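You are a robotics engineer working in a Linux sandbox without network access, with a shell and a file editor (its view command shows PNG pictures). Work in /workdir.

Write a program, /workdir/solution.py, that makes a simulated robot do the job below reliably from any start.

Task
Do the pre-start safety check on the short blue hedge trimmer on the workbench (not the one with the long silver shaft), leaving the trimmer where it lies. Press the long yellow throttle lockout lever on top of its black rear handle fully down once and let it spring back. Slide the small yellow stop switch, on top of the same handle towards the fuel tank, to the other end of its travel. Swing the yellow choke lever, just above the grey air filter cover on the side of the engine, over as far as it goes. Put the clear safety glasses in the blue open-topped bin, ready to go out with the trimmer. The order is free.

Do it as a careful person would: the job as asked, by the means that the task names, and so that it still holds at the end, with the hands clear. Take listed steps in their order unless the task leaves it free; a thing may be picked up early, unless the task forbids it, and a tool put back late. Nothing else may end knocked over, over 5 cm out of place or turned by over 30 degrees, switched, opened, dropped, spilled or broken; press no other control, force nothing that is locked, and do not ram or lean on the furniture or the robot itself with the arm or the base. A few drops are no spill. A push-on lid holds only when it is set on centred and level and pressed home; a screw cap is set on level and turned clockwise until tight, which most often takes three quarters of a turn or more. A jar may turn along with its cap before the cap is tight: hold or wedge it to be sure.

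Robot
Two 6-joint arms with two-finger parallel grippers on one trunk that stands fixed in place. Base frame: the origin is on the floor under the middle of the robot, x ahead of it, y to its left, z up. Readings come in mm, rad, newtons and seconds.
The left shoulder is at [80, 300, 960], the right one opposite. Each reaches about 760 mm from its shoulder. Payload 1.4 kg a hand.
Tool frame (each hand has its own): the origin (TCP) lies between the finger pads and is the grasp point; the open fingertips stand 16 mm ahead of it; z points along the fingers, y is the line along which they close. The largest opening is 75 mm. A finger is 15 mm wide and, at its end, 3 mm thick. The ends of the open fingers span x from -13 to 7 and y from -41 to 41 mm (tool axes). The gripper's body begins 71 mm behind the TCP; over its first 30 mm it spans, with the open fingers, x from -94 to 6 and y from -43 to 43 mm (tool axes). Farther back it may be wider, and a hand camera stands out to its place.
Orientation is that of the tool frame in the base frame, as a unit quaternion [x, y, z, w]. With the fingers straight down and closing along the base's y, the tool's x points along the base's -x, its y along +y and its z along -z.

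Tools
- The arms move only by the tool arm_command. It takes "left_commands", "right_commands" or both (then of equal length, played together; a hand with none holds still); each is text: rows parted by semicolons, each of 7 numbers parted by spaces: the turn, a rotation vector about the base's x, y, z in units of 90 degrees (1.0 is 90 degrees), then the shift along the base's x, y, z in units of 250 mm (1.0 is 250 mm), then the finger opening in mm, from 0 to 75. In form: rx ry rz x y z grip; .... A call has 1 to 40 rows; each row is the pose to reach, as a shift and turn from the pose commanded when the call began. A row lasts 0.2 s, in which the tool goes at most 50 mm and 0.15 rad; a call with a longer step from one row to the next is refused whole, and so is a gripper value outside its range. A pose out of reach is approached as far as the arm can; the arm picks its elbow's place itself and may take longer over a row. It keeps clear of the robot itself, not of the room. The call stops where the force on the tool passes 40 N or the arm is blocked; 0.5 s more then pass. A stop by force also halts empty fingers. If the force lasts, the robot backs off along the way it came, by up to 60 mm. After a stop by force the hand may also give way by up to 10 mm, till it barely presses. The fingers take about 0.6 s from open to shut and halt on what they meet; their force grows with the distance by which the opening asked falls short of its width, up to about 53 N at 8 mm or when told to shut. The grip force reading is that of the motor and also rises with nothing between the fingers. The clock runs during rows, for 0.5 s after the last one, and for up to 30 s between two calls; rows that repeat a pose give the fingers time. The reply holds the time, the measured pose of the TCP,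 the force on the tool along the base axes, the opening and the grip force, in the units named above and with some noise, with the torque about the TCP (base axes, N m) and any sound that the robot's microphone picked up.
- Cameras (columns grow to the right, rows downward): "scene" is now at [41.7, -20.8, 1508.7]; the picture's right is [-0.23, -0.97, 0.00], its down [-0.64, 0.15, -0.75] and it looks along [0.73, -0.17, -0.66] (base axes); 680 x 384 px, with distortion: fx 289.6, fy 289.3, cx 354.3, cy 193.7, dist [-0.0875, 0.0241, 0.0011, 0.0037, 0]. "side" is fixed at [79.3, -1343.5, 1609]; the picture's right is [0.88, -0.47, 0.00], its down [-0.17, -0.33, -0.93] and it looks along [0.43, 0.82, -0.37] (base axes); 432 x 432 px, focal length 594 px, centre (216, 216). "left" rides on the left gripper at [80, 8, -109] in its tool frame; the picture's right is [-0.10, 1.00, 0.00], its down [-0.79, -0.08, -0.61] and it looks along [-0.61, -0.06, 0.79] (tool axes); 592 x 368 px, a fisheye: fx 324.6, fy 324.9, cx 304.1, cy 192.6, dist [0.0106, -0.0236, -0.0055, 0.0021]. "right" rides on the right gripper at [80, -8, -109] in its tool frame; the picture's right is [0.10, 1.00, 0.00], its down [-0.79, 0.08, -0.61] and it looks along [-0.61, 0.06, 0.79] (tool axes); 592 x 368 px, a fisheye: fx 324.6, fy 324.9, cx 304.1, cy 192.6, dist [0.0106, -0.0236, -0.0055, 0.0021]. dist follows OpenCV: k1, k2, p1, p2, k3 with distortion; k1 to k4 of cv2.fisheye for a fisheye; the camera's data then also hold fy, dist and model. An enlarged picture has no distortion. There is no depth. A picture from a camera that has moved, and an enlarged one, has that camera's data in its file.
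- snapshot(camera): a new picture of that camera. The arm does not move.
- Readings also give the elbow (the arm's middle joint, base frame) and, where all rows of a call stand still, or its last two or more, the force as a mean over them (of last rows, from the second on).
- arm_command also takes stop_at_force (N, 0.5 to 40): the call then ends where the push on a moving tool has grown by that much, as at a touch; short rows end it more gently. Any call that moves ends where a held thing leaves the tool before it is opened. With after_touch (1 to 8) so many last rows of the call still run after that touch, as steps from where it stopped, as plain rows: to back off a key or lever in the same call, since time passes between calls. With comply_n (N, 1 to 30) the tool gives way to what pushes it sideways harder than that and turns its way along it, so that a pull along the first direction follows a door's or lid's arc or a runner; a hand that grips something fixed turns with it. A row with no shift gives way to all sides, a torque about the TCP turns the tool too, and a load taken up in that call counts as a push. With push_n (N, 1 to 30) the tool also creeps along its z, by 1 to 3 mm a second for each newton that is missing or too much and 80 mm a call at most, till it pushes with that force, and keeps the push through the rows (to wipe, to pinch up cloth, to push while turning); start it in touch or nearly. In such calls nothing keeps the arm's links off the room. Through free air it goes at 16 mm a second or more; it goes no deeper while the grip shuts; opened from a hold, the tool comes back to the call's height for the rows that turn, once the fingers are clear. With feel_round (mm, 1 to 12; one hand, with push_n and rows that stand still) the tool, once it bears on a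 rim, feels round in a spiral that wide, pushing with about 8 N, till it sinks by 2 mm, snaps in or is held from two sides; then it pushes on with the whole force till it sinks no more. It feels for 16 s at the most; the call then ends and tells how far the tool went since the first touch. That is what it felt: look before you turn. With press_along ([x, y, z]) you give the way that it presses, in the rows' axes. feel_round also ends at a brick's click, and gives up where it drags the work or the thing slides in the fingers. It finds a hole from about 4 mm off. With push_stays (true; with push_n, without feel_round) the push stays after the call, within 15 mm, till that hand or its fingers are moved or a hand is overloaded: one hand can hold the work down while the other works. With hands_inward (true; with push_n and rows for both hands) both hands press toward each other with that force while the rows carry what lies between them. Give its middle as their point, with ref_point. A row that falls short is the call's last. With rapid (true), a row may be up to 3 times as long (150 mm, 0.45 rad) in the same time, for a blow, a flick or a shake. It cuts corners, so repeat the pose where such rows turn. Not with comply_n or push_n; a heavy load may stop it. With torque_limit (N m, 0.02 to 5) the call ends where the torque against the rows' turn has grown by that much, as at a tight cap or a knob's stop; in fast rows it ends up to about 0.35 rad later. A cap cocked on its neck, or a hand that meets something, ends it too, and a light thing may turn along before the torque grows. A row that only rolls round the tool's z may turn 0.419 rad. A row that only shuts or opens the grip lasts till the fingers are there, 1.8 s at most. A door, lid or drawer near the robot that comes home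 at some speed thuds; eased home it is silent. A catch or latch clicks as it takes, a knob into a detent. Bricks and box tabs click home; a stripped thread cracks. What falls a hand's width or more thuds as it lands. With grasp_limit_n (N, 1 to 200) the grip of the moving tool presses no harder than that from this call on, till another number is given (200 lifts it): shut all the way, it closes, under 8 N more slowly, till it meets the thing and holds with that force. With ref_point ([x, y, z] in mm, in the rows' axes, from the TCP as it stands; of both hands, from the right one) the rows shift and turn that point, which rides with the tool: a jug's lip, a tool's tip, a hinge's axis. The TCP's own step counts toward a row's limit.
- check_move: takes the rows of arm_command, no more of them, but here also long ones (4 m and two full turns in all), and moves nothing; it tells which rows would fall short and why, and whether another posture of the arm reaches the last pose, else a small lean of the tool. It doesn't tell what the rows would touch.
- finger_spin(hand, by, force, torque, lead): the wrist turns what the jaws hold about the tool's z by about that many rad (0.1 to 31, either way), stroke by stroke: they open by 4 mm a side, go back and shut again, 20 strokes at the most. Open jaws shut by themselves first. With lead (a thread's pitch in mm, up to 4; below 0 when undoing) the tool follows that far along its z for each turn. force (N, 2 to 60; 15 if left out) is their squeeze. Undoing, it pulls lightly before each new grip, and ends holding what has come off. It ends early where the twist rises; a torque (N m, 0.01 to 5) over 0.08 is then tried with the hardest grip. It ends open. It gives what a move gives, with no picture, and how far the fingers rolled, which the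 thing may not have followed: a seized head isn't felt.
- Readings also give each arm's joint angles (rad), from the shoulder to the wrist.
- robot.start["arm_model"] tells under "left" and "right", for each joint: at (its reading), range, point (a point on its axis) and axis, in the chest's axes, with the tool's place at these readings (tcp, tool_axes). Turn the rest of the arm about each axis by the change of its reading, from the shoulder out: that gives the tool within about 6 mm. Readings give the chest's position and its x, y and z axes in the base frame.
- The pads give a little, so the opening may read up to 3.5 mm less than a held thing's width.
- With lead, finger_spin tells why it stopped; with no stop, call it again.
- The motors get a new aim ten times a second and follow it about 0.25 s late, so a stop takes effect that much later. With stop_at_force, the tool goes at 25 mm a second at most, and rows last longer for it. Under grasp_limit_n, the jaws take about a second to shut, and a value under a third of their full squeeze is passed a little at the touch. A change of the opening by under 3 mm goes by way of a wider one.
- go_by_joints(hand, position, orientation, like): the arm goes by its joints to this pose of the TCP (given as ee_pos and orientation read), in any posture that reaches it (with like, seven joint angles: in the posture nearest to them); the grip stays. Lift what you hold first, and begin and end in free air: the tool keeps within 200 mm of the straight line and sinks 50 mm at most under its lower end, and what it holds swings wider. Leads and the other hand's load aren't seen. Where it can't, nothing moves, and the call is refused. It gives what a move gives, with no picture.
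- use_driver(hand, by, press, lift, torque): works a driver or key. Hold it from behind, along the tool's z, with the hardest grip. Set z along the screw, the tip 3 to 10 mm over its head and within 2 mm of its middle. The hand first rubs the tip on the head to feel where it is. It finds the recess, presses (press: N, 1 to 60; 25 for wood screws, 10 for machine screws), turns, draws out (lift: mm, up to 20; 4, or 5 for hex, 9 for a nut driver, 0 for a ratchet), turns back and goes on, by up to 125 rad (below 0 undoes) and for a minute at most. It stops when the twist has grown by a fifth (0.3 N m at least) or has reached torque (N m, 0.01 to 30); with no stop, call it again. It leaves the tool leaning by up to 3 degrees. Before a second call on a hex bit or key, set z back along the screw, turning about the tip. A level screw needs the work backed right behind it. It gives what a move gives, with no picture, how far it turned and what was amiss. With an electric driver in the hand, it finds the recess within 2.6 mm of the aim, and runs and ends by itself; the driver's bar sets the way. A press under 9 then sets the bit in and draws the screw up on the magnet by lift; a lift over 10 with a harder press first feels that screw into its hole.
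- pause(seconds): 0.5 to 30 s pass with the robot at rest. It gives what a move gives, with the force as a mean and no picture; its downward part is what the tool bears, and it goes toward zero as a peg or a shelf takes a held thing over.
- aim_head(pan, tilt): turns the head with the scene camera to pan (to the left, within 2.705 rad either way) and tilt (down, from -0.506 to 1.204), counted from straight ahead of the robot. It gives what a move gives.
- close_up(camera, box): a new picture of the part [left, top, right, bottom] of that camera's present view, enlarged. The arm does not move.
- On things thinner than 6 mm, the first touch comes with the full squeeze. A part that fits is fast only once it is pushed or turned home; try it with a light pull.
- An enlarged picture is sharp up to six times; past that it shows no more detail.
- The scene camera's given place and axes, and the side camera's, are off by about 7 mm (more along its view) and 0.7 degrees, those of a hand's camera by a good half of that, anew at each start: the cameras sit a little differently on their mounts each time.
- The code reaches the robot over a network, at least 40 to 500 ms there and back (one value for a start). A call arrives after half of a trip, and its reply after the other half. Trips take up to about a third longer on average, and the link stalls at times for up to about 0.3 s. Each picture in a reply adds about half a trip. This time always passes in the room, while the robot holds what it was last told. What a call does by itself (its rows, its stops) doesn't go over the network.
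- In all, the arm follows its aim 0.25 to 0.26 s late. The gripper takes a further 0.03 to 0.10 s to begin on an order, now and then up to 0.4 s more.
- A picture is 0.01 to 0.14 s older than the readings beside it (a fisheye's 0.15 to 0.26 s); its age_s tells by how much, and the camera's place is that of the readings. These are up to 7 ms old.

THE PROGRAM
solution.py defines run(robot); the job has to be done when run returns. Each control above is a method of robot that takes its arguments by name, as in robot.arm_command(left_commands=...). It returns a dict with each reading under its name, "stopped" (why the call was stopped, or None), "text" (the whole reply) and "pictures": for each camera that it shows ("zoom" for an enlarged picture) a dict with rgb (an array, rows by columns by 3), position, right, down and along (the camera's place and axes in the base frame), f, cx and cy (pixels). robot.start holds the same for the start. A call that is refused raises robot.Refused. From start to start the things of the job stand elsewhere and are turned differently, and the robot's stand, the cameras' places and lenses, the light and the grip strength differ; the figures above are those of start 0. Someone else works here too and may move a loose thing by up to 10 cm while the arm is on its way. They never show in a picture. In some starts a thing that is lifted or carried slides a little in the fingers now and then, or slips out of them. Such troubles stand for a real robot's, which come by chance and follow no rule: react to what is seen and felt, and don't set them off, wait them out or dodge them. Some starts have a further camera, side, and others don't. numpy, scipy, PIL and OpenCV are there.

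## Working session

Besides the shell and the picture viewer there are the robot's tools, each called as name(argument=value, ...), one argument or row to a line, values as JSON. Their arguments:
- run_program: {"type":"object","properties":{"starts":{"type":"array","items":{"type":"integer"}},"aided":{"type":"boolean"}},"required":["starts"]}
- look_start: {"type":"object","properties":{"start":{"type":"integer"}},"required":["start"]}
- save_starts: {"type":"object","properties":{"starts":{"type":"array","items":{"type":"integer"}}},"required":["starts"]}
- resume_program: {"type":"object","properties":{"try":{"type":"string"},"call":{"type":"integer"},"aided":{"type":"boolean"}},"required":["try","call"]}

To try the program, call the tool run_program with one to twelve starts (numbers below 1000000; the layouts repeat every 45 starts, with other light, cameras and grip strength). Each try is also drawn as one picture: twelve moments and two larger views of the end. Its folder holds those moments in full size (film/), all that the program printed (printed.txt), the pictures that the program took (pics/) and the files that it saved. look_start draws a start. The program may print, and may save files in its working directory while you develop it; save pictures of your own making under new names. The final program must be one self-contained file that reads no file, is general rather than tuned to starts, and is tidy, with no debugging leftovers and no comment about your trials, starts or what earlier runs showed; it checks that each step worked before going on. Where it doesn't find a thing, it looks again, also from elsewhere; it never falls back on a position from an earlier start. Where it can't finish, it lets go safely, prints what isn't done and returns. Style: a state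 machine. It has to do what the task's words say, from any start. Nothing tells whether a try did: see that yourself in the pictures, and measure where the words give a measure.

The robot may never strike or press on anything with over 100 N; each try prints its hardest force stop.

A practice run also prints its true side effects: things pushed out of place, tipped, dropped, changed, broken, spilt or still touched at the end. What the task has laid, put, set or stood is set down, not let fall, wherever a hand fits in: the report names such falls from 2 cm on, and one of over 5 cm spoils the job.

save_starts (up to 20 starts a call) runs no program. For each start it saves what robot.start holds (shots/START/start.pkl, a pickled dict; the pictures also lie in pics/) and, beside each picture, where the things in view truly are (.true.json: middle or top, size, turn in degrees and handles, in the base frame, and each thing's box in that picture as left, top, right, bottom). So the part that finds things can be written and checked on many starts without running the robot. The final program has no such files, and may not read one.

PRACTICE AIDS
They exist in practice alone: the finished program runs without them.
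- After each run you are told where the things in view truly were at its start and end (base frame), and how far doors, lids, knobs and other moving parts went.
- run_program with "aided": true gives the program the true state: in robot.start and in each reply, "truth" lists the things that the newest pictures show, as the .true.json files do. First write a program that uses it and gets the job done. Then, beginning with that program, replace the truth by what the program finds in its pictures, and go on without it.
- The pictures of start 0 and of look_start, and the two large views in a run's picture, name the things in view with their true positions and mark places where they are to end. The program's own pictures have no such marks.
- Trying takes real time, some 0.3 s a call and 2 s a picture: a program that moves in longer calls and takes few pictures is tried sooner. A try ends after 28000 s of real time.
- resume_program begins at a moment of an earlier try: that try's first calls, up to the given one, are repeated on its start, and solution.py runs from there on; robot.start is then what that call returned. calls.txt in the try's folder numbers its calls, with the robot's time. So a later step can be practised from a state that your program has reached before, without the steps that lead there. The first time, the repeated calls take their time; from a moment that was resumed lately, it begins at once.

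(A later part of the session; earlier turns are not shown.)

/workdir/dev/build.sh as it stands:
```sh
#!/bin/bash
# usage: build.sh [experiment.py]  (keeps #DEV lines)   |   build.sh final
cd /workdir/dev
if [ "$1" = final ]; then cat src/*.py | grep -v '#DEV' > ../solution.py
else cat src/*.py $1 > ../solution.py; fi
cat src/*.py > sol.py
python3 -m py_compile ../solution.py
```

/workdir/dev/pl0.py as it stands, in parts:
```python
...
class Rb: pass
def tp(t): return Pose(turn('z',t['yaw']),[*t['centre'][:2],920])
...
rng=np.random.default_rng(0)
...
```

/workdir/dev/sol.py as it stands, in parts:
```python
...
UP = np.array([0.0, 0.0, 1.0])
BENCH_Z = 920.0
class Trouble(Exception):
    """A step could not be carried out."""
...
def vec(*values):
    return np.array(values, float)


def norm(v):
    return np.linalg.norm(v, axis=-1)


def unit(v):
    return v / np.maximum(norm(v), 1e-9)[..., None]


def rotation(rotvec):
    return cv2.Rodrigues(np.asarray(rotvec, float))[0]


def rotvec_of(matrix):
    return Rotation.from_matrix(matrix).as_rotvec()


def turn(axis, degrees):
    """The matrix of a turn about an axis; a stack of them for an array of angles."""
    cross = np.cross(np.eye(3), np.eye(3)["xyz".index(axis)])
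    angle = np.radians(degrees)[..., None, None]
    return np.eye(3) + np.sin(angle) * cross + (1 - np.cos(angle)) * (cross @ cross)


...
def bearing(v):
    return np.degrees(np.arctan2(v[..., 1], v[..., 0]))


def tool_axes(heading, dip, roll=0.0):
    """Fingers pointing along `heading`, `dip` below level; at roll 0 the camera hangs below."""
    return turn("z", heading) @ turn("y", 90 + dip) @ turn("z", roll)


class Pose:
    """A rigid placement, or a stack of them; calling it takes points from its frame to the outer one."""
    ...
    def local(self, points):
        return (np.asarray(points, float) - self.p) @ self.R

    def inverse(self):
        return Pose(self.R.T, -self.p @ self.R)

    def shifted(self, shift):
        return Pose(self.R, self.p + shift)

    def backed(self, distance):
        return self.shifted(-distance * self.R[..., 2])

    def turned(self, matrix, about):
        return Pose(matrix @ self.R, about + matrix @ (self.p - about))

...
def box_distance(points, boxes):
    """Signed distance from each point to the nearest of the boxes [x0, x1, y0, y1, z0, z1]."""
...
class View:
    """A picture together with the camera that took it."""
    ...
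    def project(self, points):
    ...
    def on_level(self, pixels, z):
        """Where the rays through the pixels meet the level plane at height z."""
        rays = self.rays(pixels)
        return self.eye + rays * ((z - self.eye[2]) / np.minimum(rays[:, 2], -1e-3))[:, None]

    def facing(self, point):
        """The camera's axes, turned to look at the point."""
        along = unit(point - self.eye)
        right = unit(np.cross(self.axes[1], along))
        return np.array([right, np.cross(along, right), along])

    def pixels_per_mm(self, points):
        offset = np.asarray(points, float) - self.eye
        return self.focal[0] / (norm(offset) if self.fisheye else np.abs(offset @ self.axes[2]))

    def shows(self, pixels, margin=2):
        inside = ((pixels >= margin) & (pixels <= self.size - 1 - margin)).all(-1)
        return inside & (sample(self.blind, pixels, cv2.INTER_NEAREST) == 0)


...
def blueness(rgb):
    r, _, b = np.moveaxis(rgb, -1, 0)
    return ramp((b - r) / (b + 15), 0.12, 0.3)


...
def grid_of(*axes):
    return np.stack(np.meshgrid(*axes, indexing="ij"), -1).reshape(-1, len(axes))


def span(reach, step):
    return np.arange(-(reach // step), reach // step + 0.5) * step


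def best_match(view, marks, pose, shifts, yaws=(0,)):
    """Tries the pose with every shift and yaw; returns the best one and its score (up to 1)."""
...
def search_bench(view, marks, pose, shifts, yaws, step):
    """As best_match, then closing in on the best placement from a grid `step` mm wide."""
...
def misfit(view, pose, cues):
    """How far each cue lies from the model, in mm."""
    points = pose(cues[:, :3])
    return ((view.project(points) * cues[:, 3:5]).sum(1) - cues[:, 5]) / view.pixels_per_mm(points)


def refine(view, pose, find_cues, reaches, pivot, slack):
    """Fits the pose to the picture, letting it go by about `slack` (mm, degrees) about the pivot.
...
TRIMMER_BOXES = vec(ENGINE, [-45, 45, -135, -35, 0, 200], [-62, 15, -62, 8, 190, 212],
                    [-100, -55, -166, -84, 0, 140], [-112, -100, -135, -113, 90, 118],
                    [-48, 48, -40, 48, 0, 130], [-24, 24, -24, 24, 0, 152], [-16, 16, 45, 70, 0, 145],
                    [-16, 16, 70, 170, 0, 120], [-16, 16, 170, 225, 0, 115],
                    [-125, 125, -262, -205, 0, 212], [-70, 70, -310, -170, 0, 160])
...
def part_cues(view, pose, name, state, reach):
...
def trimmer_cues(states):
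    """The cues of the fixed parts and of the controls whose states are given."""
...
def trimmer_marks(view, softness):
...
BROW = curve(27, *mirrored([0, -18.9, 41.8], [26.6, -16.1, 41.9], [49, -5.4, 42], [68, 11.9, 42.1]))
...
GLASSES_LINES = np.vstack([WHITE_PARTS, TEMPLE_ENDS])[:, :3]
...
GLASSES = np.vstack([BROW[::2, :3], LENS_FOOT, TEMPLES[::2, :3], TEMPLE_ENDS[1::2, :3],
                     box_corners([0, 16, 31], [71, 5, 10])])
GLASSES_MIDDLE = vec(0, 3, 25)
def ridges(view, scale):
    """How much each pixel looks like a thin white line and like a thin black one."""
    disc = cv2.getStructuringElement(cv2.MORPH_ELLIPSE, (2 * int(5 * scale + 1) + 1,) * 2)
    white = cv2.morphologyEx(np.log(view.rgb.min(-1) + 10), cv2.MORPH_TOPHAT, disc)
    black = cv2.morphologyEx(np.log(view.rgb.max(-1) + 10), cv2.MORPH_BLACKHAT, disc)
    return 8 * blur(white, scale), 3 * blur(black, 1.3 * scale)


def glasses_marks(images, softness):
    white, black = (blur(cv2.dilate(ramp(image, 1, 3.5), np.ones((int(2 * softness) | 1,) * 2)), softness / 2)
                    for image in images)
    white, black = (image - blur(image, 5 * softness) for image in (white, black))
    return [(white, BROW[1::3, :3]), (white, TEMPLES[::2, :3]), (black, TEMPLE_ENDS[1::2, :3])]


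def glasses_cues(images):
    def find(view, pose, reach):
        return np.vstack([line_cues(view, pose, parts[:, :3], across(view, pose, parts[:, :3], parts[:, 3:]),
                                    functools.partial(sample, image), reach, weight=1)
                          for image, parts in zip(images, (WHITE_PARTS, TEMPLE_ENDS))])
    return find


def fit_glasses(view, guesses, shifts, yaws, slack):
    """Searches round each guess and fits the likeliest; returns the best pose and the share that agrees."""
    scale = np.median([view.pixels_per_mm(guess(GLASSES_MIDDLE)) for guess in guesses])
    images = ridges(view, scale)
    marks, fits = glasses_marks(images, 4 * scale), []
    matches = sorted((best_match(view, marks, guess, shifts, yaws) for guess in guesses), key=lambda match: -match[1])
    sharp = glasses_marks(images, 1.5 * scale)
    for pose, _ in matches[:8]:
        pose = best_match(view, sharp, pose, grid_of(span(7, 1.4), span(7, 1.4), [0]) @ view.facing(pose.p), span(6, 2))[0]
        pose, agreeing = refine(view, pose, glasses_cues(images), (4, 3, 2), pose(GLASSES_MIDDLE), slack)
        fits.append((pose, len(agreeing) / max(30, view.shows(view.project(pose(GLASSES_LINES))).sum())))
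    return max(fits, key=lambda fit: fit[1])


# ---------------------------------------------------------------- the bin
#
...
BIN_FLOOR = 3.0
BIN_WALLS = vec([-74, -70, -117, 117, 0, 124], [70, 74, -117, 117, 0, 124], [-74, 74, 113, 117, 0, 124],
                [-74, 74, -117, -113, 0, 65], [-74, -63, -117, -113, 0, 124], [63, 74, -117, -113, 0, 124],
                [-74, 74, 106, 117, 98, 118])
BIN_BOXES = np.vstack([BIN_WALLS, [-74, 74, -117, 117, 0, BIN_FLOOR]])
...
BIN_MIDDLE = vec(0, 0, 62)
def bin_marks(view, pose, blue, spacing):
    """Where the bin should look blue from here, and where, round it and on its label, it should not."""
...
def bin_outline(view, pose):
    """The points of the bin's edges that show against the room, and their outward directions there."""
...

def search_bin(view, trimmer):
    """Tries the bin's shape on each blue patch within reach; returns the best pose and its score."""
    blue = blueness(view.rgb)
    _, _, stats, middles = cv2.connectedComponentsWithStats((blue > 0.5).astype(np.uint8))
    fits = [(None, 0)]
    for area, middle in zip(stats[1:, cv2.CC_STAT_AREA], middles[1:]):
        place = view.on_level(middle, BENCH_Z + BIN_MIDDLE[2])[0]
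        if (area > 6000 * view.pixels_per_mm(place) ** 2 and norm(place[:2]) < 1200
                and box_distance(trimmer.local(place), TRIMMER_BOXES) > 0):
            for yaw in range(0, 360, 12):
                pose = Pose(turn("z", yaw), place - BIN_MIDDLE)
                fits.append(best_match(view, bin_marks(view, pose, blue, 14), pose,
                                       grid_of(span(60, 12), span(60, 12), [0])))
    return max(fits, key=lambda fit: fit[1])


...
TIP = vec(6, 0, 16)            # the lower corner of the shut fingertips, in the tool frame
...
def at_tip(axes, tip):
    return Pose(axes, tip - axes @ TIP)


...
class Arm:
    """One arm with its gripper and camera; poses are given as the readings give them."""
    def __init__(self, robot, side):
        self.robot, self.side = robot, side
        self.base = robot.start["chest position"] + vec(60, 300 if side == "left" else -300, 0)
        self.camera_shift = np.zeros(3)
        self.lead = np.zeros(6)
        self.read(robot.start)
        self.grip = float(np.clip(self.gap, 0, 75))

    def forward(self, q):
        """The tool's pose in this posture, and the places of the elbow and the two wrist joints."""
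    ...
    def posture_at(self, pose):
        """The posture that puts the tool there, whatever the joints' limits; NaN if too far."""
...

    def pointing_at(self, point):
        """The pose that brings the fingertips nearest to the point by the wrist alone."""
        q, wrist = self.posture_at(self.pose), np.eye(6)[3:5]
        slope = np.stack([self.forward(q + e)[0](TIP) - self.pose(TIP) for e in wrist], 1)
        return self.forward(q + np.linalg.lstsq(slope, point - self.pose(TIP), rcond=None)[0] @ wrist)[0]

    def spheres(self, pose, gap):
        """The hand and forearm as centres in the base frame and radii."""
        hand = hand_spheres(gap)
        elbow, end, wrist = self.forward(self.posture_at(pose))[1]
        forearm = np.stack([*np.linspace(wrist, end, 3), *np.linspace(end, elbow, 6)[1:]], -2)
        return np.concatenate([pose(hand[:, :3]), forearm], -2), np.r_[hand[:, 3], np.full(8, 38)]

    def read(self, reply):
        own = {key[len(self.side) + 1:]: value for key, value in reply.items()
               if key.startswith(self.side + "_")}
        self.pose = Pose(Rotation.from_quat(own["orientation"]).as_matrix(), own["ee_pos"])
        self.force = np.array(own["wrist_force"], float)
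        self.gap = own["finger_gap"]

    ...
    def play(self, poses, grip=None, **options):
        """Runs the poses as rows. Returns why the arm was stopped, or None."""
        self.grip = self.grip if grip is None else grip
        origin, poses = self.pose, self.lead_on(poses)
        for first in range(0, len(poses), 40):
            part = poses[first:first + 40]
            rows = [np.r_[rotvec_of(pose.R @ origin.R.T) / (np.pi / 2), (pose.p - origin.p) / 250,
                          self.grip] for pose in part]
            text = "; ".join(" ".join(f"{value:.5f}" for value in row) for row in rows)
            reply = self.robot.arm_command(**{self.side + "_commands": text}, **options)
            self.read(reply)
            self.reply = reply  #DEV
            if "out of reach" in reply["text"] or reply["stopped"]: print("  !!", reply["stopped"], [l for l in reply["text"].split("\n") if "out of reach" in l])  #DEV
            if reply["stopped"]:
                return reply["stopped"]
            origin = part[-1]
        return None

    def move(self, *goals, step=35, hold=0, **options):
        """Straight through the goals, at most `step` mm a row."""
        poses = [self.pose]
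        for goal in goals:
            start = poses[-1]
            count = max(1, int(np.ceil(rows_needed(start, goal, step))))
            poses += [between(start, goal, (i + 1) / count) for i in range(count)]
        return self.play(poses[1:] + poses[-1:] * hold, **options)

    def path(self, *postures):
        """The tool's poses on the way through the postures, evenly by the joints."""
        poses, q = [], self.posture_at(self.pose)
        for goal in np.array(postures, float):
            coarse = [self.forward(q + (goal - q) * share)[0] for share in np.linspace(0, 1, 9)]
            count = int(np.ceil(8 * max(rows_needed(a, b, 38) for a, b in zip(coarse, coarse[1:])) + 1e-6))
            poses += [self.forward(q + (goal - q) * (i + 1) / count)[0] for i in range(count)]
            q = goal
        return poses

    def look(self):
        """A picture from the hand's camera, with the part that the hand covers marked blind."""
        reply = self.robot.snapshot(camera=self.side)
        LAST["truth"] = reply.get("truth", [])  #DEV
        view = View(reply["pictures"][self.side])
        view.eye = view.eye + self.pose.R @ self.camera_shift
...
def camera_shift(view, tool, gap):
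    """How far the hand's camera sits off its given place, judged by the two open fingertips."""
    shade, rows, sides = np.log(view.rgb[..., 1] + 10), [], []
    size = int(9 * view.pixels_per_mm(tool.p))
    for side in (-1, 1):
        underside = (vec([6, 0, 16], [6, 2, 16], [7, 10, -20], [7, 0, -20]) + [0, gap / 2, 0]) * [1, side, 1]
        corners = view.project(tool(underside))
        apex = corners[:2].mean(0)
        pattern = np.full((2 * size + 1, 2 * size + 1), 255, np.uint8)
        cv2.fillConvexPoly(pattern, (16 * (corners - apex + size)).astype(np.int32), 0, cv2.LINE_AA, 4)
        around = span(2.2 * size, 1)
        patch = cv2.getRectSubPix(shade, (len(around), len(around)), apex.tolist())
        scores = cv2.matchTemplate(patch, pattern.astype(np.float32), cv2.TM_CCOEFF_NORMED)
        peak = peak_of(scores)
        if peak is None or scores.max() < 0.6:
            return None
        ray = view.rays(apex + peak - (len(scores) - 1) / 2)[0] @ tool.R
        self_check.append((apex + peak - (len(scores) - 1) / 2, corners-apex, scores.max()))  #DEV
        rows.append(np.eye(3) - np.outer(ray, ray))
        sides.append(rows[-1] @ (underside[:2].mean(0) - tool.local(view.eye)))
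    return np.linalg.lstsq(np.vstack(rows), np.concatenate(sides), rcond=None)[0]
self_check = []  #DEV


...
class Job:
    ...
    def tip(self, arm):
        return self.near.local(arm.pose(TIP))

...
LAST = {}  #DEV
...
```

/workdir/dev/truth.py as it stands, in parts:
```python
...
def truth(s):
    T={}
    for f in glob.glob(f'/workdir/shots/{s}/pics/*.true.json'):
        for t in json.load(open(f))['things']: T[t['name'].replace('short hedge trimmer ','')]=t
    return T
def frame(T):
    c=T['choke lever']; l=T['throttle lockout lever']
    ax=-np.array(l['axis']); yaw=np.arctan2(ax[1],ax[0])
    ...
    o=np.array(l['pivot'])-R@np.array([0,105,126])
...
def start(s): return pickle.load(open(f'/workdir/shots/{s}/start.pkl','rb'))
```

```bash
cd /workdir/dev && cp src/40_job.py old_40_job.py && python3 - <<'E'
p='src/30_arm.py'; s=open(p).read()
s=s.replace('''        self.read(robot.start)
        self.grip = float(np.clip(self.gap, 0, 75))
''','''        self.read(robot.start)
        self.grip = float(np.clip(self.gap, 0, 75))
        self.aim, self.trail = self.pose, []    # the pose as commanded, and earlier ones to go back by
''')
s=s.replace("        self.camera_shift = np.zeros(3)\n","        self.camera_shift = None\n")
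s=s.replace('''    def pointing_at(self''','''    def raised(self, pose, height):
        """The pose after the shoulder alone has lifted the fingertips by about `height` mm."""
        angle = np.degrees(height / norm((pose(TIP) - self.base)[..., :2]))
        return self.forward(self.posture_at(pose) - angle[..., None] * np.eye(6)[1])[0]

    def pointing_at(self''')
s=s.replace('''            if reply["stopped"]:
                return reply["stopped"]
            origin = part[-1]
        return None
''','''            if reply["stopped"]:
                self.aim = self.pose
                raise Trouble(f"the {self.side} arm was stopped: {reply['stopped']}")
            self.aim = Pose(part[-1].R @ origin.R.T @ self.aim.R, self.aim.p + part[-1].p - origin.p)
            origin = part[-1]
''')
s=s.replace('"""Runs the poses as rows. Returns why the arm was stopped, or None."""','"""Runs the poses as rows."""')
s=s.replace('''        return self.play(poses[1:] + poses[-1:] * hold, **options)
''','''        self.play(poses[1:] + poses[-1:] * hold, **options)

    def set_fingers(self, grip, force=200):
        self.move(self.pose, grip=grip, hold=3, grasp_limit_n=force)

    def mark(self):
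        """Notes this pose as a step on the way out of a tight place."""
        if not self.trail:
            self.aim = self.pose
        self.trail.append(self.aim)

    def retrace(self):
        """Goes back through the noted poses, which also takes off any push that has built up."""
        if self.trail:
            way, self.trail, self.pose = self.trail[::-1], [], self.aim
            self.move(*way, step=12)
''')
s=s.replace("        self.force = np.array(own[\"wrist_force\"], float)\n","        self.force = np.array(own[\"wrist_force\"], float)  #DEV\n")
s=s.replace("        self_check.append((apex + peak - (len(scores) - 1) / 2, corners-apex, scores.max()))  #DEV\n","").replace("self_check = []  #DEV\n","")
s+='''

class Head:
    def __init__(self, robot):
        self.robot = robot
        self.view = View(robot.start["pictures"]["scene"])

    def face(self, point):
        """Turns to the point and returns the whole view."""
        direction = unit(point - self.view.eye)
        self.robot.aim_head(pan=float(np.radians(bearing(direction))), tilt=min(1.2, float(np.arcsin(-direction[2]))))
        self.view = View(self.robot.snapshot(camera="scene")["pictures"]["scene"])
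        return self.view

    def zoom(self, point, width):
        """An enlarged picture, about `width` mm wide, round the point."""
        size = self.view.size
        if not self.view.shows(self.view.project(point), size[1] / 4):
            self.face(point)
        half = size * min(0.49, width * self.view.pixels_per_mm(point) / size[0] / 2)
        middle = np.clip(self.view.project(point), half, size - half)
        box = np.r_[middle - half, middle + half].astype(int).tolist()
        reply = self.robot.close_up(camera="scene", box=box)
        LAST["truth"] = reply.get("truth", [])  #DEV
        return View(reply["pictures"]["zoom"])
'''
open(p,'w').write(s)

p='src/25_things.py'; s=open(p).read()
a=s.index('def search_bin'); s=s[:a].rstrip('\n')+'\n'
a=s.index('def fit_glasses'); b=s.index('# ---------------------------------------------------------------- the bin')
s=s[:a]+s[b:]
open(p,'w').write(s)
E
rm src/40_job.py
cat > src/35_find.py <<'E'


# ---------------------------------------------------------------- finding and following things
#
# `search` finds a thing anew in a picture and has the head check it closely; `track` follows it in
# a picture from a hand. Both tell whether they recognised it.

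def grounded(view, pose, points):
    """The pose moved along the line of sight till the lowest of its points is on the bench."""
    ray = pose(points.mean(0)) - view.eye
    return pose.shifted(ray * (BENCH_Z - pose(points)[:, 2].min()) / ray[2])


def share_seen(view, pose, points, agreeing):
    return len(agreeing) / max(30, view.shows(view.project(pose(points))).sum())


class Trimmer:
    name, boxes = "trimmer", TRIMMER_BOXES

    def __init__(self):
        self.pose = None
        self.states = {"lever": 0.0, "switch": 0.0, "choke": 0.0}

    @staticmethod
    def guess(view):
        places = grid_of(span(1000, 12), span(1000, 12), [BENCH_Z])
        places = places[(norm(places[:, :2]) < 1000) & (places[:, 0] > 200) & view.shows(view.project(places))]
        return search_bench(view, trimmer_marks(view, 2), Pose(np.eye(3), np.zeros(3)), places, span(60, 10), 12)[0]

    def search(self, view, head):
        before, self.pose = self.pose, self.guess(view)
        close = head.zoom(self.pose([0, 0, 100]), 600)
        found = self.track(close, vec(0, 0, 100), 16)
        self.pose = grounded(close, self.pose, np.zeros((1, 3))) if found else before
        return found

    def track(self, view, target, reach=0, moving=None):
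        cues = trimmer_cues({name: state for name, state in self.states.items() if name != moving})
        pivot = self.pose(target)
        fits = [refine(view, self.pose, cues, reaches, pivot, slack)
                for reaches, slack in (((3, 2, 2), (2, 0.7)), ((7, 4, 2, 2), (4, 1.5)))]
        if reach:
            marks = trimmer_marks(view, 3 * view.pixels_per_mm(pivot))
            for depth in span(reach, 15):
                shifts = grid_of(span(reach, 4), span(reach, 4), [depth]) @ view.axes
                guess = best_match(view, marks, self.pose, shifts)[0]
                fits.append(refine(view, guess, cues, (8, 5, 3, 2), pivot, (15, 4 if reach > 20 else 1.5)))
        pose, agreeing = max(fits, key=lambda fit: fit[1][:, 6].sum())
        found = agreeing[:, 6].sum() > max(20, 0.55 * cues(view, pose, 4)[:, 6].sum())
        log(self, view, pose, f"{agreeing[:, 6].sum():.0f}/{cues(view, pose, 4)[:, 6].sum():.0f}", found, target=target, reach=reach, moving=moving)  #DEV
        if found:
            self.pose = pose
        return found

    def state_of(self, view, name):
        """The share of its travel at which the control fits the picture best."""
        def agreement(state):
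            cues = part_cues(view, self.pose, name, state, 2.5)
            return np.exp(-(misfit(view, self.pose, cues) / 0.9) ** 2).sum()
        note(name, " ".join(f"{agreement(s):.0f}" for s in np.linspace(0, 1, 11)))  #DEV
        return max(np.linspace(0, 1, 31), key=agreement)


class Bin:
    name, boxes = "bin", BIN_BOXES

    def __init__(self):
        self.pose = None

    @staticmethod
    def guess(view):
        """Tries the bin's shape on each large blue patch within reach."""
        blue = blueness(view.rgb)
        _, _, stats, middles = cv2.connectedComponentsWithStats((blue > 0.5).astype(np.uint8))
        fits, shifts = [(None, 0.75)], grid_of(span(60, 12), span(60, 12), [0])
        for area, middle in zip(stats[1:, cv2.CC_STAT_AREA], middles[1:]):
            place = view.on_level(middle, BENCH_Z + BIN_MIDDLE[2])[0]
            if area > 9000 * view.pixels_per_mm(place) ** 2 and norm(place[:2]) < 1200:
                poses = [Pose(turn("z", yaw), place - BIN_MIDDLE) for yaw in range(0, 360, 12)]
                fits += [best_match(view, bin_marks(view, pose, blue, 14), pose, shifts) for pose in poses]
        return max(fits, key=lambda fit: fit[1])[0]

    @staticmethod
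    def fit(view, pose, reaches, slack):
        for _ in range(2):
            pose, agreeing = refine(view, pose, bin_cues, reaches, pose(BIN_MIDDLE), slack)
        return pose, share_seen(view, pose, bin_outline(view, pose)[0], agreeing)

    def search(self, view, head):
        guess = self.guess(view)
        if guess is None:
            return False
        close = head.zoom(guess(BIN_MIDDLE), 520)
        pose, share = max((self.fit(close, guess.turned(turn("z", flip), guess.p), (25, 12, 6, 3), (15, 1.5))
                           for flip in (0, 180)), key=lambda fit: fit[1])
        log(self, close, pose, f"{share:.2f}", share > 0.55)  #DEV
        if share > 0.55:
            self.pose = grounded(close, pose, np.zeros((1, 3)))
        return share > 0.55

    def track(self, view, target, reach=0):
        pose, share = self.fit(view, self.pose, *(((30, 15, 7, 3), (15, 3)) if reach else ((10, 6, 3), (4, 1))))
        log(self, view, pose, f"{share:.2f}", share > 0.45, reach=reach)  #DEV
        if share > 0.45:
            self.pose = pose
        return share > 0.45


class Glasses:
    name, boxes = "glasses", vec([-73, 73, -21, 34, 0, 44])

    def __init__(self):
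        self.pose = None

    @staticmethod
    def fit(view, guesses, shifts, yaws, slack):
        """Searches round each guess and fits the likeliest; returns the best pose and the share that agrees."""
        scale = np.median([view.pixels_per_mm(guess(GLASSES_MIDDLE)) for guess in guesses])
        images = ridges(view, scale)
        soft, sharp, fits = glasses_marks(images, 4 * scale), glasses_marks(images, 1.5 * scale), []
        matches = [best_match(view, soft, guess, shifts, yaws) for guess in guesses]
        for pose, _ in sorted(matches, key=lambda match: -match[1])[:8]:
            nudges = grid_of(span(7, 1.4), span(7, 1.4), [0]) @ view.facing(pose.p)
            pose = best_match(view, sharp, pose, nudges, span(6, 2))[0]
            pose, agreeing = refine(view, pose, glasses_cues(images), (6, 4, 3, 2), pose(GLASSES_MIDDLE), slack)
            fits.append((pose, share_seen(view, pose, GLASSES_LINES, agreeing)))
        return max(fits, key=lambda fit: fit[1])

    def search(self, view, head):
        places = grid_of(span(1100, 90), span(1100, 90), [BENCH_Z])
        places = places[(norm(places[:, :2]) < 1100) & view.shows(view.project(places + GLASSES_MIDDLE), -30)]
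        pose, share = self.fit(view, [Pose(np.eye(3), place) for place in places],
                               grid_of(span(45, 6), span(45, 6), [0]), range(0, 360, 8), (8, 2))
        log(self, view, pose, f"{share:.2f}", share > 0.5)  #DEV
        if share > 0.5:
            view = head.zoom(pose(GLASSES_MIDDLE), 300)
            pose, share = self.fit(view, [pose], grid_of(span(12, 3), span(12, 3), [0]), span(8, 4), (8, 2))
            log(self, view, pose, f"{share:.2f}", share > 0.6)  #DEV
        if share > 0.6:
            self.pose = grounded(view, pose, GLASSES)
        return share > 0.6

    def track(self, view, target, reach=0):
        images = ridges(view, view.pixels_per_mm(self.pose(GLASSES_MIDDLE)))
        pose, agreeing = refine(view, self.pose, glasses_cues(images), (7, 4, 2.5, 2), self.pose(target), (4, 2))
        fits = [(pose, share_seen(view, pose, GLASSES_LINES, agreeing))]
        if reach:
            axes = view.facing(self.pose(GLASSES_MIDDLE))
            fits.append(self.fit(view, [self.pose.shifted(depth * axes[2]) for depth in span(reach, 10)],
                                 grid_of(span(reach, 3), span(reach, 3), [0]) @ axes, span(8, 4), (10, 4)))
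        pose, share = max(fits, key=lambda fit: fit[1])
        log(self, view, pose, f"{share:.2f}", share > 0.5, target=target, reach=reach)  #DEV
        if share > 0.5:
            self.pose = pose
        return share > 0.5
E
cat > src/38_plan.py <<'E'


# ---------------------------------------------------------------- planning the glasses' way
#
# A "room" is a list of (pose, boxes) to keep clear of. A "load" is the glasses' pose in the tool frame.

BENCH = Pose(np.eye(3), np.zeros(3)), vec([-2000, 2000, -2000, 2000, 0, BENCH_Z])
PINCH_GAP, RELEASE_GAP = 24, 16
LIFTS = (0, 25, 55, 90, 130)    # the heights at which the way into the bin is checked


def clearance(room, centres, radii):
    gaps = [(box_distance(place.local(centres), boxes) - radii).min(-1) for place, boxes in room]
    return np.nan_to_num(np.min(gaps, 0), nan=-100)


def shortfall(value, needed, liked):
    """A cost that is mild below what is liked and steep below what is needed."""
    return 0.6 * np.maximum(liked - value, 0) + 20 * np.maximum(needed - value, 0)


def pinches():
    """Ways to pinch the lens across its brow, as poses of the hand in the glasses' frame."""
    for x, flip, dip in itertools.product((0, -30, 30, -45, 45, -54, 54), (0, 180), range(30, 151, 15)):
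        point, tangent = np.split(BROW[np.abs(BROW[:, 0] - x).argmin()], 2)
        yield Pose(tool_axes(bearing(tangent) + flip, dip), [*point[:2], 34])


def hand_cost(arm, room, poses):
    """How tight it is for the arm to come down to these poses."""
    gaps = [clearance(room, *arm.spheres(arm.raised(poses, height), RELEASE_GAP)) for height in LIFTS]
    return shortfall(np.min(gaps, 0), 6, 14) + shortfall(arm.ease(poses), 5, 10)


def load_cost(hands, load):
    """How far the glasses would drop from hands at these poses in the bin's frame, and how tight they fit."""
    points = hands(load(GLASSES))
    low = points[..., 2].min(-1) - BIN_FLOOR
    fall = hands(load(GLASSES_MIDDLE))[..., 2] - GLASSES_MIDDLE[2] - BIN_FLOOR
    inside = (vec(70, 110) - np.abs(points[..., :2]).max(-2)).min(-1)
    return np.maximum(fall, 0) + 0.5 * np.abs(low - 2) + shortfall(low, 0, 0) + shortfall(inside, 5, 12)


def placing_cost(arm, room, bin_pose, hands, load):
    poses = bin_pose @ hands
    walls = [clearance([(bin_pose, BIN_WALLS)], arm.raised(poses, height)(load(GLASSES)), 2) for height in LIFTS[1:]]
    return hand_cost(arm, room, poses) + np.nan_to_num(load_cost(hands, load)) + shortfall(np.min(walls, 0), 3, 8)


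def hands_in_bin(arm, room, bin_pose, rng):
    """A random choice of the poses that the hand can take in or just over the bin, and their costs."""
    count = 50000
    axes = turn("z", bearing(bin_pose.p - arm.base) - bin_pose.yaw)
    for axis, low, high in (("y", 90, 195), ("x", -55, 55), ("z", -110, 110)):
        axes = axes @ turn(axis, rng.uniform(low, high, count))
    hands = at_tip(axes, rng.uniform([-62, -110, 12], [62, 105, 135], (count, 3)))
    hands = hands[arm.ease(bin_pose @ hands) > 4][:9000]
    hands = hands[clearance(room, *arm.spheres(bin_pose @ hands, RELEASE_GAP)) > 3][:2500]
    return hands, hand_cost(arm, room, bin_pose @ hands)


def improve_placing(arm, room, bin_pose, hand, load, rng, sizes=np.geomspace(1, 0.12, 12)):
    """Nudges the hand's pose in the bin towards the gentlest release; returns it and its cost."""
    for size in sizes:
        noise = np.vstack([np.zeros(6), rng.normal(size=(120, 6)) * size])
        tries = at_tip(Rotation.from_rotvec(0.15 * noise[:, :3]).as_matrix() @ hand.R, hand(TIP) + 12 * noise[:, 3:])
        costs = placing_cost(arm, room, bin_pose, tries, load)
        hand = tries[costs.argmin()]
    return hand, costs.min()


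def pinch_cost(arm, room, glasses, hand):
    """How tight it is to come to this pose in the glasses' frame and to lift them from there."""
    way = [glasses @ hand.backed(distance) for distance in (0, 25, 50, 75)]
    ease = min(arm.ease(pose) for pose in way)
    if ease < 0:
        return np.inf
    way += [arm.raised(way[0], height) for height in LIFTS[1:3]]
    gap = min(clearance(room, *arm.spheres(pose, PINCH_GAP)) for pose in way)
    return shortfall(gap, 6, 12) + shortfall(ease, 4, 10) + 0.08 * abs(hand.p[0])


def plan_transfer(arm, room, glasses, bin_pose, rng):
    """Chooses a pinch together with a release. Returns the hand's pose in the glasses' frame, the
    load that it gives, and the hand's pose in the bin's frame."""
    hands, tightness = hands_in_bin(arm, room, bin_pose, rng)
    options = []
    for pinch in pinches() if len(tightness) else ():
        leans = {lean: pinch.turned(rotation(np.radians(lean) * unit(np.cross(UP, (glasses @ pinch).R[:, 1])) @ glasses.R), pinch.p)
                 for lean in (0, 10, -10, 20, -20, 30, -30)}
        cost, lean = min((pinch_cost(arm, room, glasses, hand) + 0.6 * abs(lean), lean) for lean, hand in leans.items())
        if cost < 50:
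            costs = tightness + load_cost(hands, pinch.inverse())
            options.append((cost + costs.min(), cost, leans[lean], pinch.inverse(), hands[costs.argmin()]))
    plans = []
    for _, cost, hand, load, release in sorted(options, key=lambda option: option[0])[:6]:
        release, more = improve_placing(arm, room, bin_pose, release, load, rng)
        plans.append((cost + more, hand, load, release))
    if not plans:
        raise Trouble("there is no way to take the glasses to the bin")
    best = min(plans, key=lambda plan: plan[0])
    note("plan", len(tightness), len(options), [round(p[0]) for p in plans], describe(arm, room, glasses, bin_pose, *best[1:]))  #DEV
    return best[1:]
E
cat > src/90_dev.py <<'E'
import pickle  #DEV
LOG = []; LAST = {}; ARM = [None]  #DEV
def note(*a): print(*a)  #DEV
def TRUE():  #DEV
    return {t["name"].split()[-2]: t.get("now") for t in LAST.get("truth", []) if t["name"].split()[-2] in ("lockout", "stop", "choke", "throttle")}  #DEV
def describe(arm, room, G, B, hand, load, rel):  #DEV
    pts = rel(load(GLASSES)); lean = np.degrees(norm(rotvec_of((hand @ load).R)))  #DEV
    return f"x={hand.p[0]:.0f} lean={lean:.0f} q={arm.posture_at(G @ hand).round().astype(int).tolist()} -> fall={rel(load(GLASSES_MIDDLE))[2] - 28:.0f} low={pts[:, 2].min() - 3:.0f} tilt={np.degrees(np.arccos((rel @ load).R[2, 2])):.0f} clear={clearance(room, *arm.spheres(B @ rel, RELEASE_GAP)):.0f} q={arm.posture_at(B @ rel).round().astype(int).tolist()}"  #DEV
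def log(thing, view, pose, text, found, **more):  #DEV
    arm = ARM[0] if view.fisheye else None; extra = ""  #DEV
    if arm and thing.pose is not None:  #DEV
        d = thing.pose.inverse() @ pose; tip = pose.local(arm.pose(TIP))  #DEV
        extra = f"j={norm(d(tip) - tip):.0f}/{np.degrees(norm(rotvec_of(d.R))):.0f} tip={tip.round().astype(int)} gap={arm.gap:.0f}"  #DEV
    else: extra = f"{pose.p.round().astype(int)} {pose.yaw:.0f}"  #DEV
    print(f" L{len(LOG)} {thing.name[0]} {text}{'' if found else ' LOST'} {extra}", *(TRUE().values() if thing.name == 'trimmer' else ()))  #DEV
    LOG.append(dict(name=thing.name, view={k: (v.astype(np.uint8) if k == 'rgb' else v) for k, v in view.__dict__.items() if 'edges' not in k}, pose=(pose.R, pose.p), prior=thing.pose and (thing.pose.R, thing.pose.p), tool=arm and (arm.pose.R, arm.pose.p), gap=arm and arm.gap, states=dict(getattr(thing, 'states', {})), truth=LAST.get("truth"), found=found, **more))  #DEV
    with open("log.pkl", "ab") as f: pickle.dump(LOG[-1], f)  #DEV
E
./build.sh && cat > pl1.py <<'E'
from pl0 import tr,Rb,tp,time,sys
from sol import *
for s in map(int,sys.argv[1:]) if sys.argv[1:] else range(45):
    t0=time.time(); T=tr.truth(s); r=Rb(); r.start=tr.start(s); o,R,yaw=tr.frame(T); P=Pose(R,o); G=tp(T['safety glasses']); B=tp(T['parts bin'])
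    print(s,end=' ')
    try: plan_transfer(Arm(r,'right'),[BENCH,(P,TRIMMER_BOXES),(B,BIN_BOXES)],G,B,np.random.default_rng(0))
    except Trouble as e: print(e)
    if sys.argv[1:]: print(round(time.time()-t0,1))
E
python3 pl1.py 2 7 23 44
```

```text
2 plan 1237 16 [10, 4, 5, 15, 7, 21] x=-44 lean=0 q=[7, 33, 73, 43, -35, -45] -> fall=-0 low=0 tilt=16 clear=14 q=[-23, 36, 75, 26, -38, -49]
2.6
7 plan 1142 12 [19, 35, 42, 42, 48, 42] x=-53 lean=20 q=[13, 27, 88, 17, -11, -37] -> fall=-0 low=2 tilt=9 clear=17 q=[-20, 37, 71, 27, -26, -33]
2.2
23 plan 189 37 [62, 62, 61, 66, 68, 67] x=53 lean=30 q=[26, 40, 63, 46, -13, -86] -> fall=35 low=2 tilt=56 clear=8 q=[-8, 59, 32, 20, 8, -19]
2.3
44 plan 301 3 [74, 75, 82] x=53 lean=30 q=[8, 38, 74, 16, -12, -48] -> fall=46 low=5 tilt=62 clear=6 q=[-10, 52, 34, 46, -6, 84]
1.3
```

```bash
cd /workdir/dev && python3 pl1.py | sed 's/\[[0-9, ]*\] x/x/' | cut -c1-140
```

```text
0 plan 1304 42 x=-29 lean=0 q=[1, 22, 90, 40, -37, -48] -> fall=-1 low=2 tilt=9 clear=14 q=[-27, 50, 50, 32, -11, -21]
1 plan 779 12 x=44 lean=0 q=[9, 23, 84, 45, -12, -22] -> fall=5 low=1 tilt=16 clear=12 q=[-7, 48, 40, 65, 1, 34]
2 plan 1237 16 x=-44 lean=0 q=[7, 33, 73, 43, -35, -45] -> fall=-0 low=0 tilt=16 clear=14 q=[-23, 36, 75, 26, -38, -49]
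3 plan 1731 21 x=44 lean=0 q=[26, 3, 110, 37, 0, 0] -> fall=-1 low=2 tilt=9 clear=16 q=[0, 4, 109, 33, -6, 7]
4 plan 805 38 x=29 lean=10 q=[21, 36, 65, 61, -26, -72] -> fall=15 low=0 tilt=34 clear=11 q=[-5, 47, 43, 62, 11, 90]
5 plan 799 48 x=-44 lean=0 q=[-2, 9, 111, 56, -30, 98] -> fall=4 low=0 tilt=35 clear=17 q=[-27, 54, 38, 61, 1, -101]
6 plan 613 42 x=53 lean=10 q=[23, 35, 67, 51, 16, 48] -> fall=15 low=2 tilt=29 clear=6 q=[-15, 49, 43, 46, -26, -62]
7 plan 1142 12 x=-53 lean=20 q=[13, 27, 88, 17, -11, -37] -> fall=-0 low=2 tilt=9 clear=17 q=[-20, 37, 71, 27, -26, -33]
8 plan 679 17 x=-53 lean=0 q=[21, 0, 113, 37, -1, -1] -> fall=8 low=0 tilt=19 clear=14 q=[-6, 51, 34, 66, -13, -60]
9 plan 1198 35 x=-29 lean=0 q=[15, 22, 92, 30, -28, -32] -> fall=-1 low=2 tilt=9 clear=14 q=[-14, 42, 63, 25, -7, -16]
10 plan 1339 17 x=0 lean=0 q=[8, 23, 92, 20, -1, -1] -> fall=-1 low=2 tilt=8 clear=15 q=[-12, 57, 34, 44, -16, -4]
11 plan 1680 18 x=29 lean=10 q=[12, 17, 91, 61, 14, 84] -> fall=-0 low=2 tilt=9 clear=16 q=[-11, 47, 43, 74, 6, -12]
12 plan 1161 17 x=0 lean=0 q=[-5, 9, 109, 16, 1, 1] -> fall=-0 low=2 tilt=7 clear=15 q=[-14, 45, 52, 57, 36, 60]
13 plan 857 22 x=44 lean=10 q=[25, 39, 70, 58, 29, -97] -> fall=6 low=1 tilt=46 clear=7 q=[-9, 33, 78, 30, -8, 87]
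14 plan 1682 44 x=-29 lean=0 q=[7, -1, 117, 41, -40, -56] -> fall=-0 low=1 tilt=8 clear=12 q=[-28, 11, 107, 18, -16, -4]
15 plan 698 21 x=53 lean=20 q=[-29, 8, 109, 42, 45, 89] -> fall=0 low=2 tilt=11 clear=15 q=[-68, 58, 32, 51, 33, 47]
16 plan 1626 29 x=53 lean=0 q=[18, 4, 111, 45, 42, 62] -> fall=5 low=1 tilt=23 clear=13 q=[-14, 39, 62, 43, 20, -8]
17 plan 1636 15 x=-44 lean=0 q=[5, 6, 110, 32, -34, -43] -> fall=-0 low=2 tilt=8 clear=14 q=[-9, 14, 103, 23, 29, 20]
18 plan 993 27 x=0 lean=0 q=[34, 49, 47, 55, -36, -46] -> fall=-1 low=2 tilt=10 clear=15 q=[19, 54, 38, 50, 25, 44]
19 plan 1196 31 x=0 lean=0 q=[-3, 13, 106, 58, -30, 95] -> fall=10 low=-0 tilt=24 clear=13 q=[-25, 55, 33, 75, -22, 78]
20 plan 1022 39 x=-29 lean=0 q=[20, 16, 92, 63, -29, -72] -> fall=3 low=0 tilt=26 clear=16 q=[-28, 54, 34, 65, 13, 75]
21 plan 1627 44 x=0 lean=10 q=[10, 8, 102, 57, -13, -78] -> fall=-1 low=2 tilt=9 clear=16 q=[-29, 40, 55, 68, 4, 43]
22 plan 1438 30 x=29 lean=10 q=[2, 15, 93, 58, 12, 75] -> fall=0 low=2 tilt=11 clear=15 q=[-27, 43, 50, 73, -8, -74]
23 plan 189 37 x=53 lean=30 q=[26, 40, 63, 46, -13, -86] -> fall=35 low=2 tilt=56 clear=8 q=[-8, 59, 32, 20, 8, -19]
24 plan 272 45 x=53 lean=20 q=[10, 25, 83, 53, -7, 70] -> fall=35 low=3 tilt=62 clear=6 q=[-11, 55, 33, 30, 9, -11]
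25 plan 729 34 x=44 lean=10 q=[11, 9, 100, 56, 11, 69] -> fall=13 low=0 tilt=22 clear=10 q=[-11, 52, 32, 60, -8, -28]
26 plan 1479 24 x=-44 lean=0 q=[25, -6, 125, 16, -2, -2] -> fall=-0 low=2 tilt=10 clear=15 q=[-22, 20, 99, 9, -7, -14]
27 plan 1664 41 x=-29 lean=10 q=[31, 13, 96, 55, -8, -59] -> fall=-0 low=2 tilt=7 clear=15 q=[-13, 46, 45, 75, -7, -1]
28 plan 296 33 x=53 lean=20 q=[5, 36, 69, 57, -18, 82] -> fall=30 low=2 tilt=73 clear=7 q=[-11, 55, 33, 34, 0, -4]
29 plan 806 35 x=29 lean=10 q=[22, 28, 76, 60, -28, -78] -> fall=7 low=1 tilt=19 clear=10 q=[-2, 51, 35, 70, 0, 40]
30 plan 732 20 x=-29 lean=0 q=[21, 33, 70, 49, -11, -20] -> fall=36 low=1 tilt=82 clear=13 q=[16, 50, 60, 12, 53, -80]
31 plan 231 40 x=53 lean=10 q=[-14, 33, 70, 50, 17, 48] -> fall=38 low=2 tilt=54 clear=6 q=[-9, 62, 32, 13, 19, -36]
32 plan 578 48 x=53 lean=0 q=[42, 37, 66, 51, 39, 53] -> fall=31 low=1 tilt=46 clear=14 q=[-1, 49, 33, 62, 7, 81]
33 plan 830 34 x=29 lean=0 q=[12, 19, 93, 51, -42, -66] -> fall=9 low=1 tilt=21 clear=9 q=[-5, 35, 63, 52, -17, 2]
34 plan 1470 44 x=-53 lean=0 q=[-4, 7, 110, 31, -34, -42] -> fall=-0 low=2 tilt=8 clear=17 q=[-17, 34, 74, 42, 42, 40]
35 plan 935 36 x=0 lean=10 q=[37, 24, 82, 57, 0, -34] -> fall=5 low=0 tilt=25 clear=14 q=[-12, 54, 32, 70, 8, 92]
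36 plan 725 30 x=-29 lean=10 q=[23, 53, 40, 55, -35, -57] -> fall=35 low=0 tilt=85 clear=14 q=[9, 42, 78, -8, 24, -94]
37 plan 1117 38 x=0 lean=10 q=[41, 29, 73, 61, -8, -60] -> fall=-1 low=1 tilt=12 clear=11 q=[-5, 50, 38, 75, -1, 42]
38 plan 1053 21 x=-44 lean=0 q=[26, 8, 102, 54, 26, 59] -> fall=7 low=2 tilt=16 clear=14 q=[-6, 24, 78, 55, 10, -11]
39 plan 849 25 x=44 lean=20 q=[19, 25, 82, 50, 10, 78] -> fall=14 low=1 tilt=22 clear=11 q=[-7, 50, 36, 59, -10, -35]
40 plan 1496 9 x=53 lean=0 q=[15, 18, 98, 22, -17, -18] -> fall=-0 low=2 tilt=10 clear=15 q=[-15, 34, 72, 61, -48, -61]
41 plan 940 47 x=-29 lean=0 q=[24, 6, 106, 49, -23, -47] -> fall=6 low=1 tilt=14 clear=7 q=[-5, 44, 46, 76, 17, 22]
42 plan 1663 41 x=0 lean=10 q=[17, 9, 100, 55, -10, -67] -> fall=-0 low=2 tilt=9 clear=15 q=[-25, 41, 53, 69, -8, 5]
43 plan 887 45 x=-53 lean=0 q=[10, 36, 69, 51, -39, -55] -> fall=-0 low=2 tilt=11 clear=17 q=[-20, 58, 34, 46, -36, -44]
44 plan 301 3 x=53 lean=30 q=[8, 38, 74, 16, -12, -48] -> fall=46 low=5 tilt=62 clear=6 q=[-10, 52, 34, 46, -6, 84]
```

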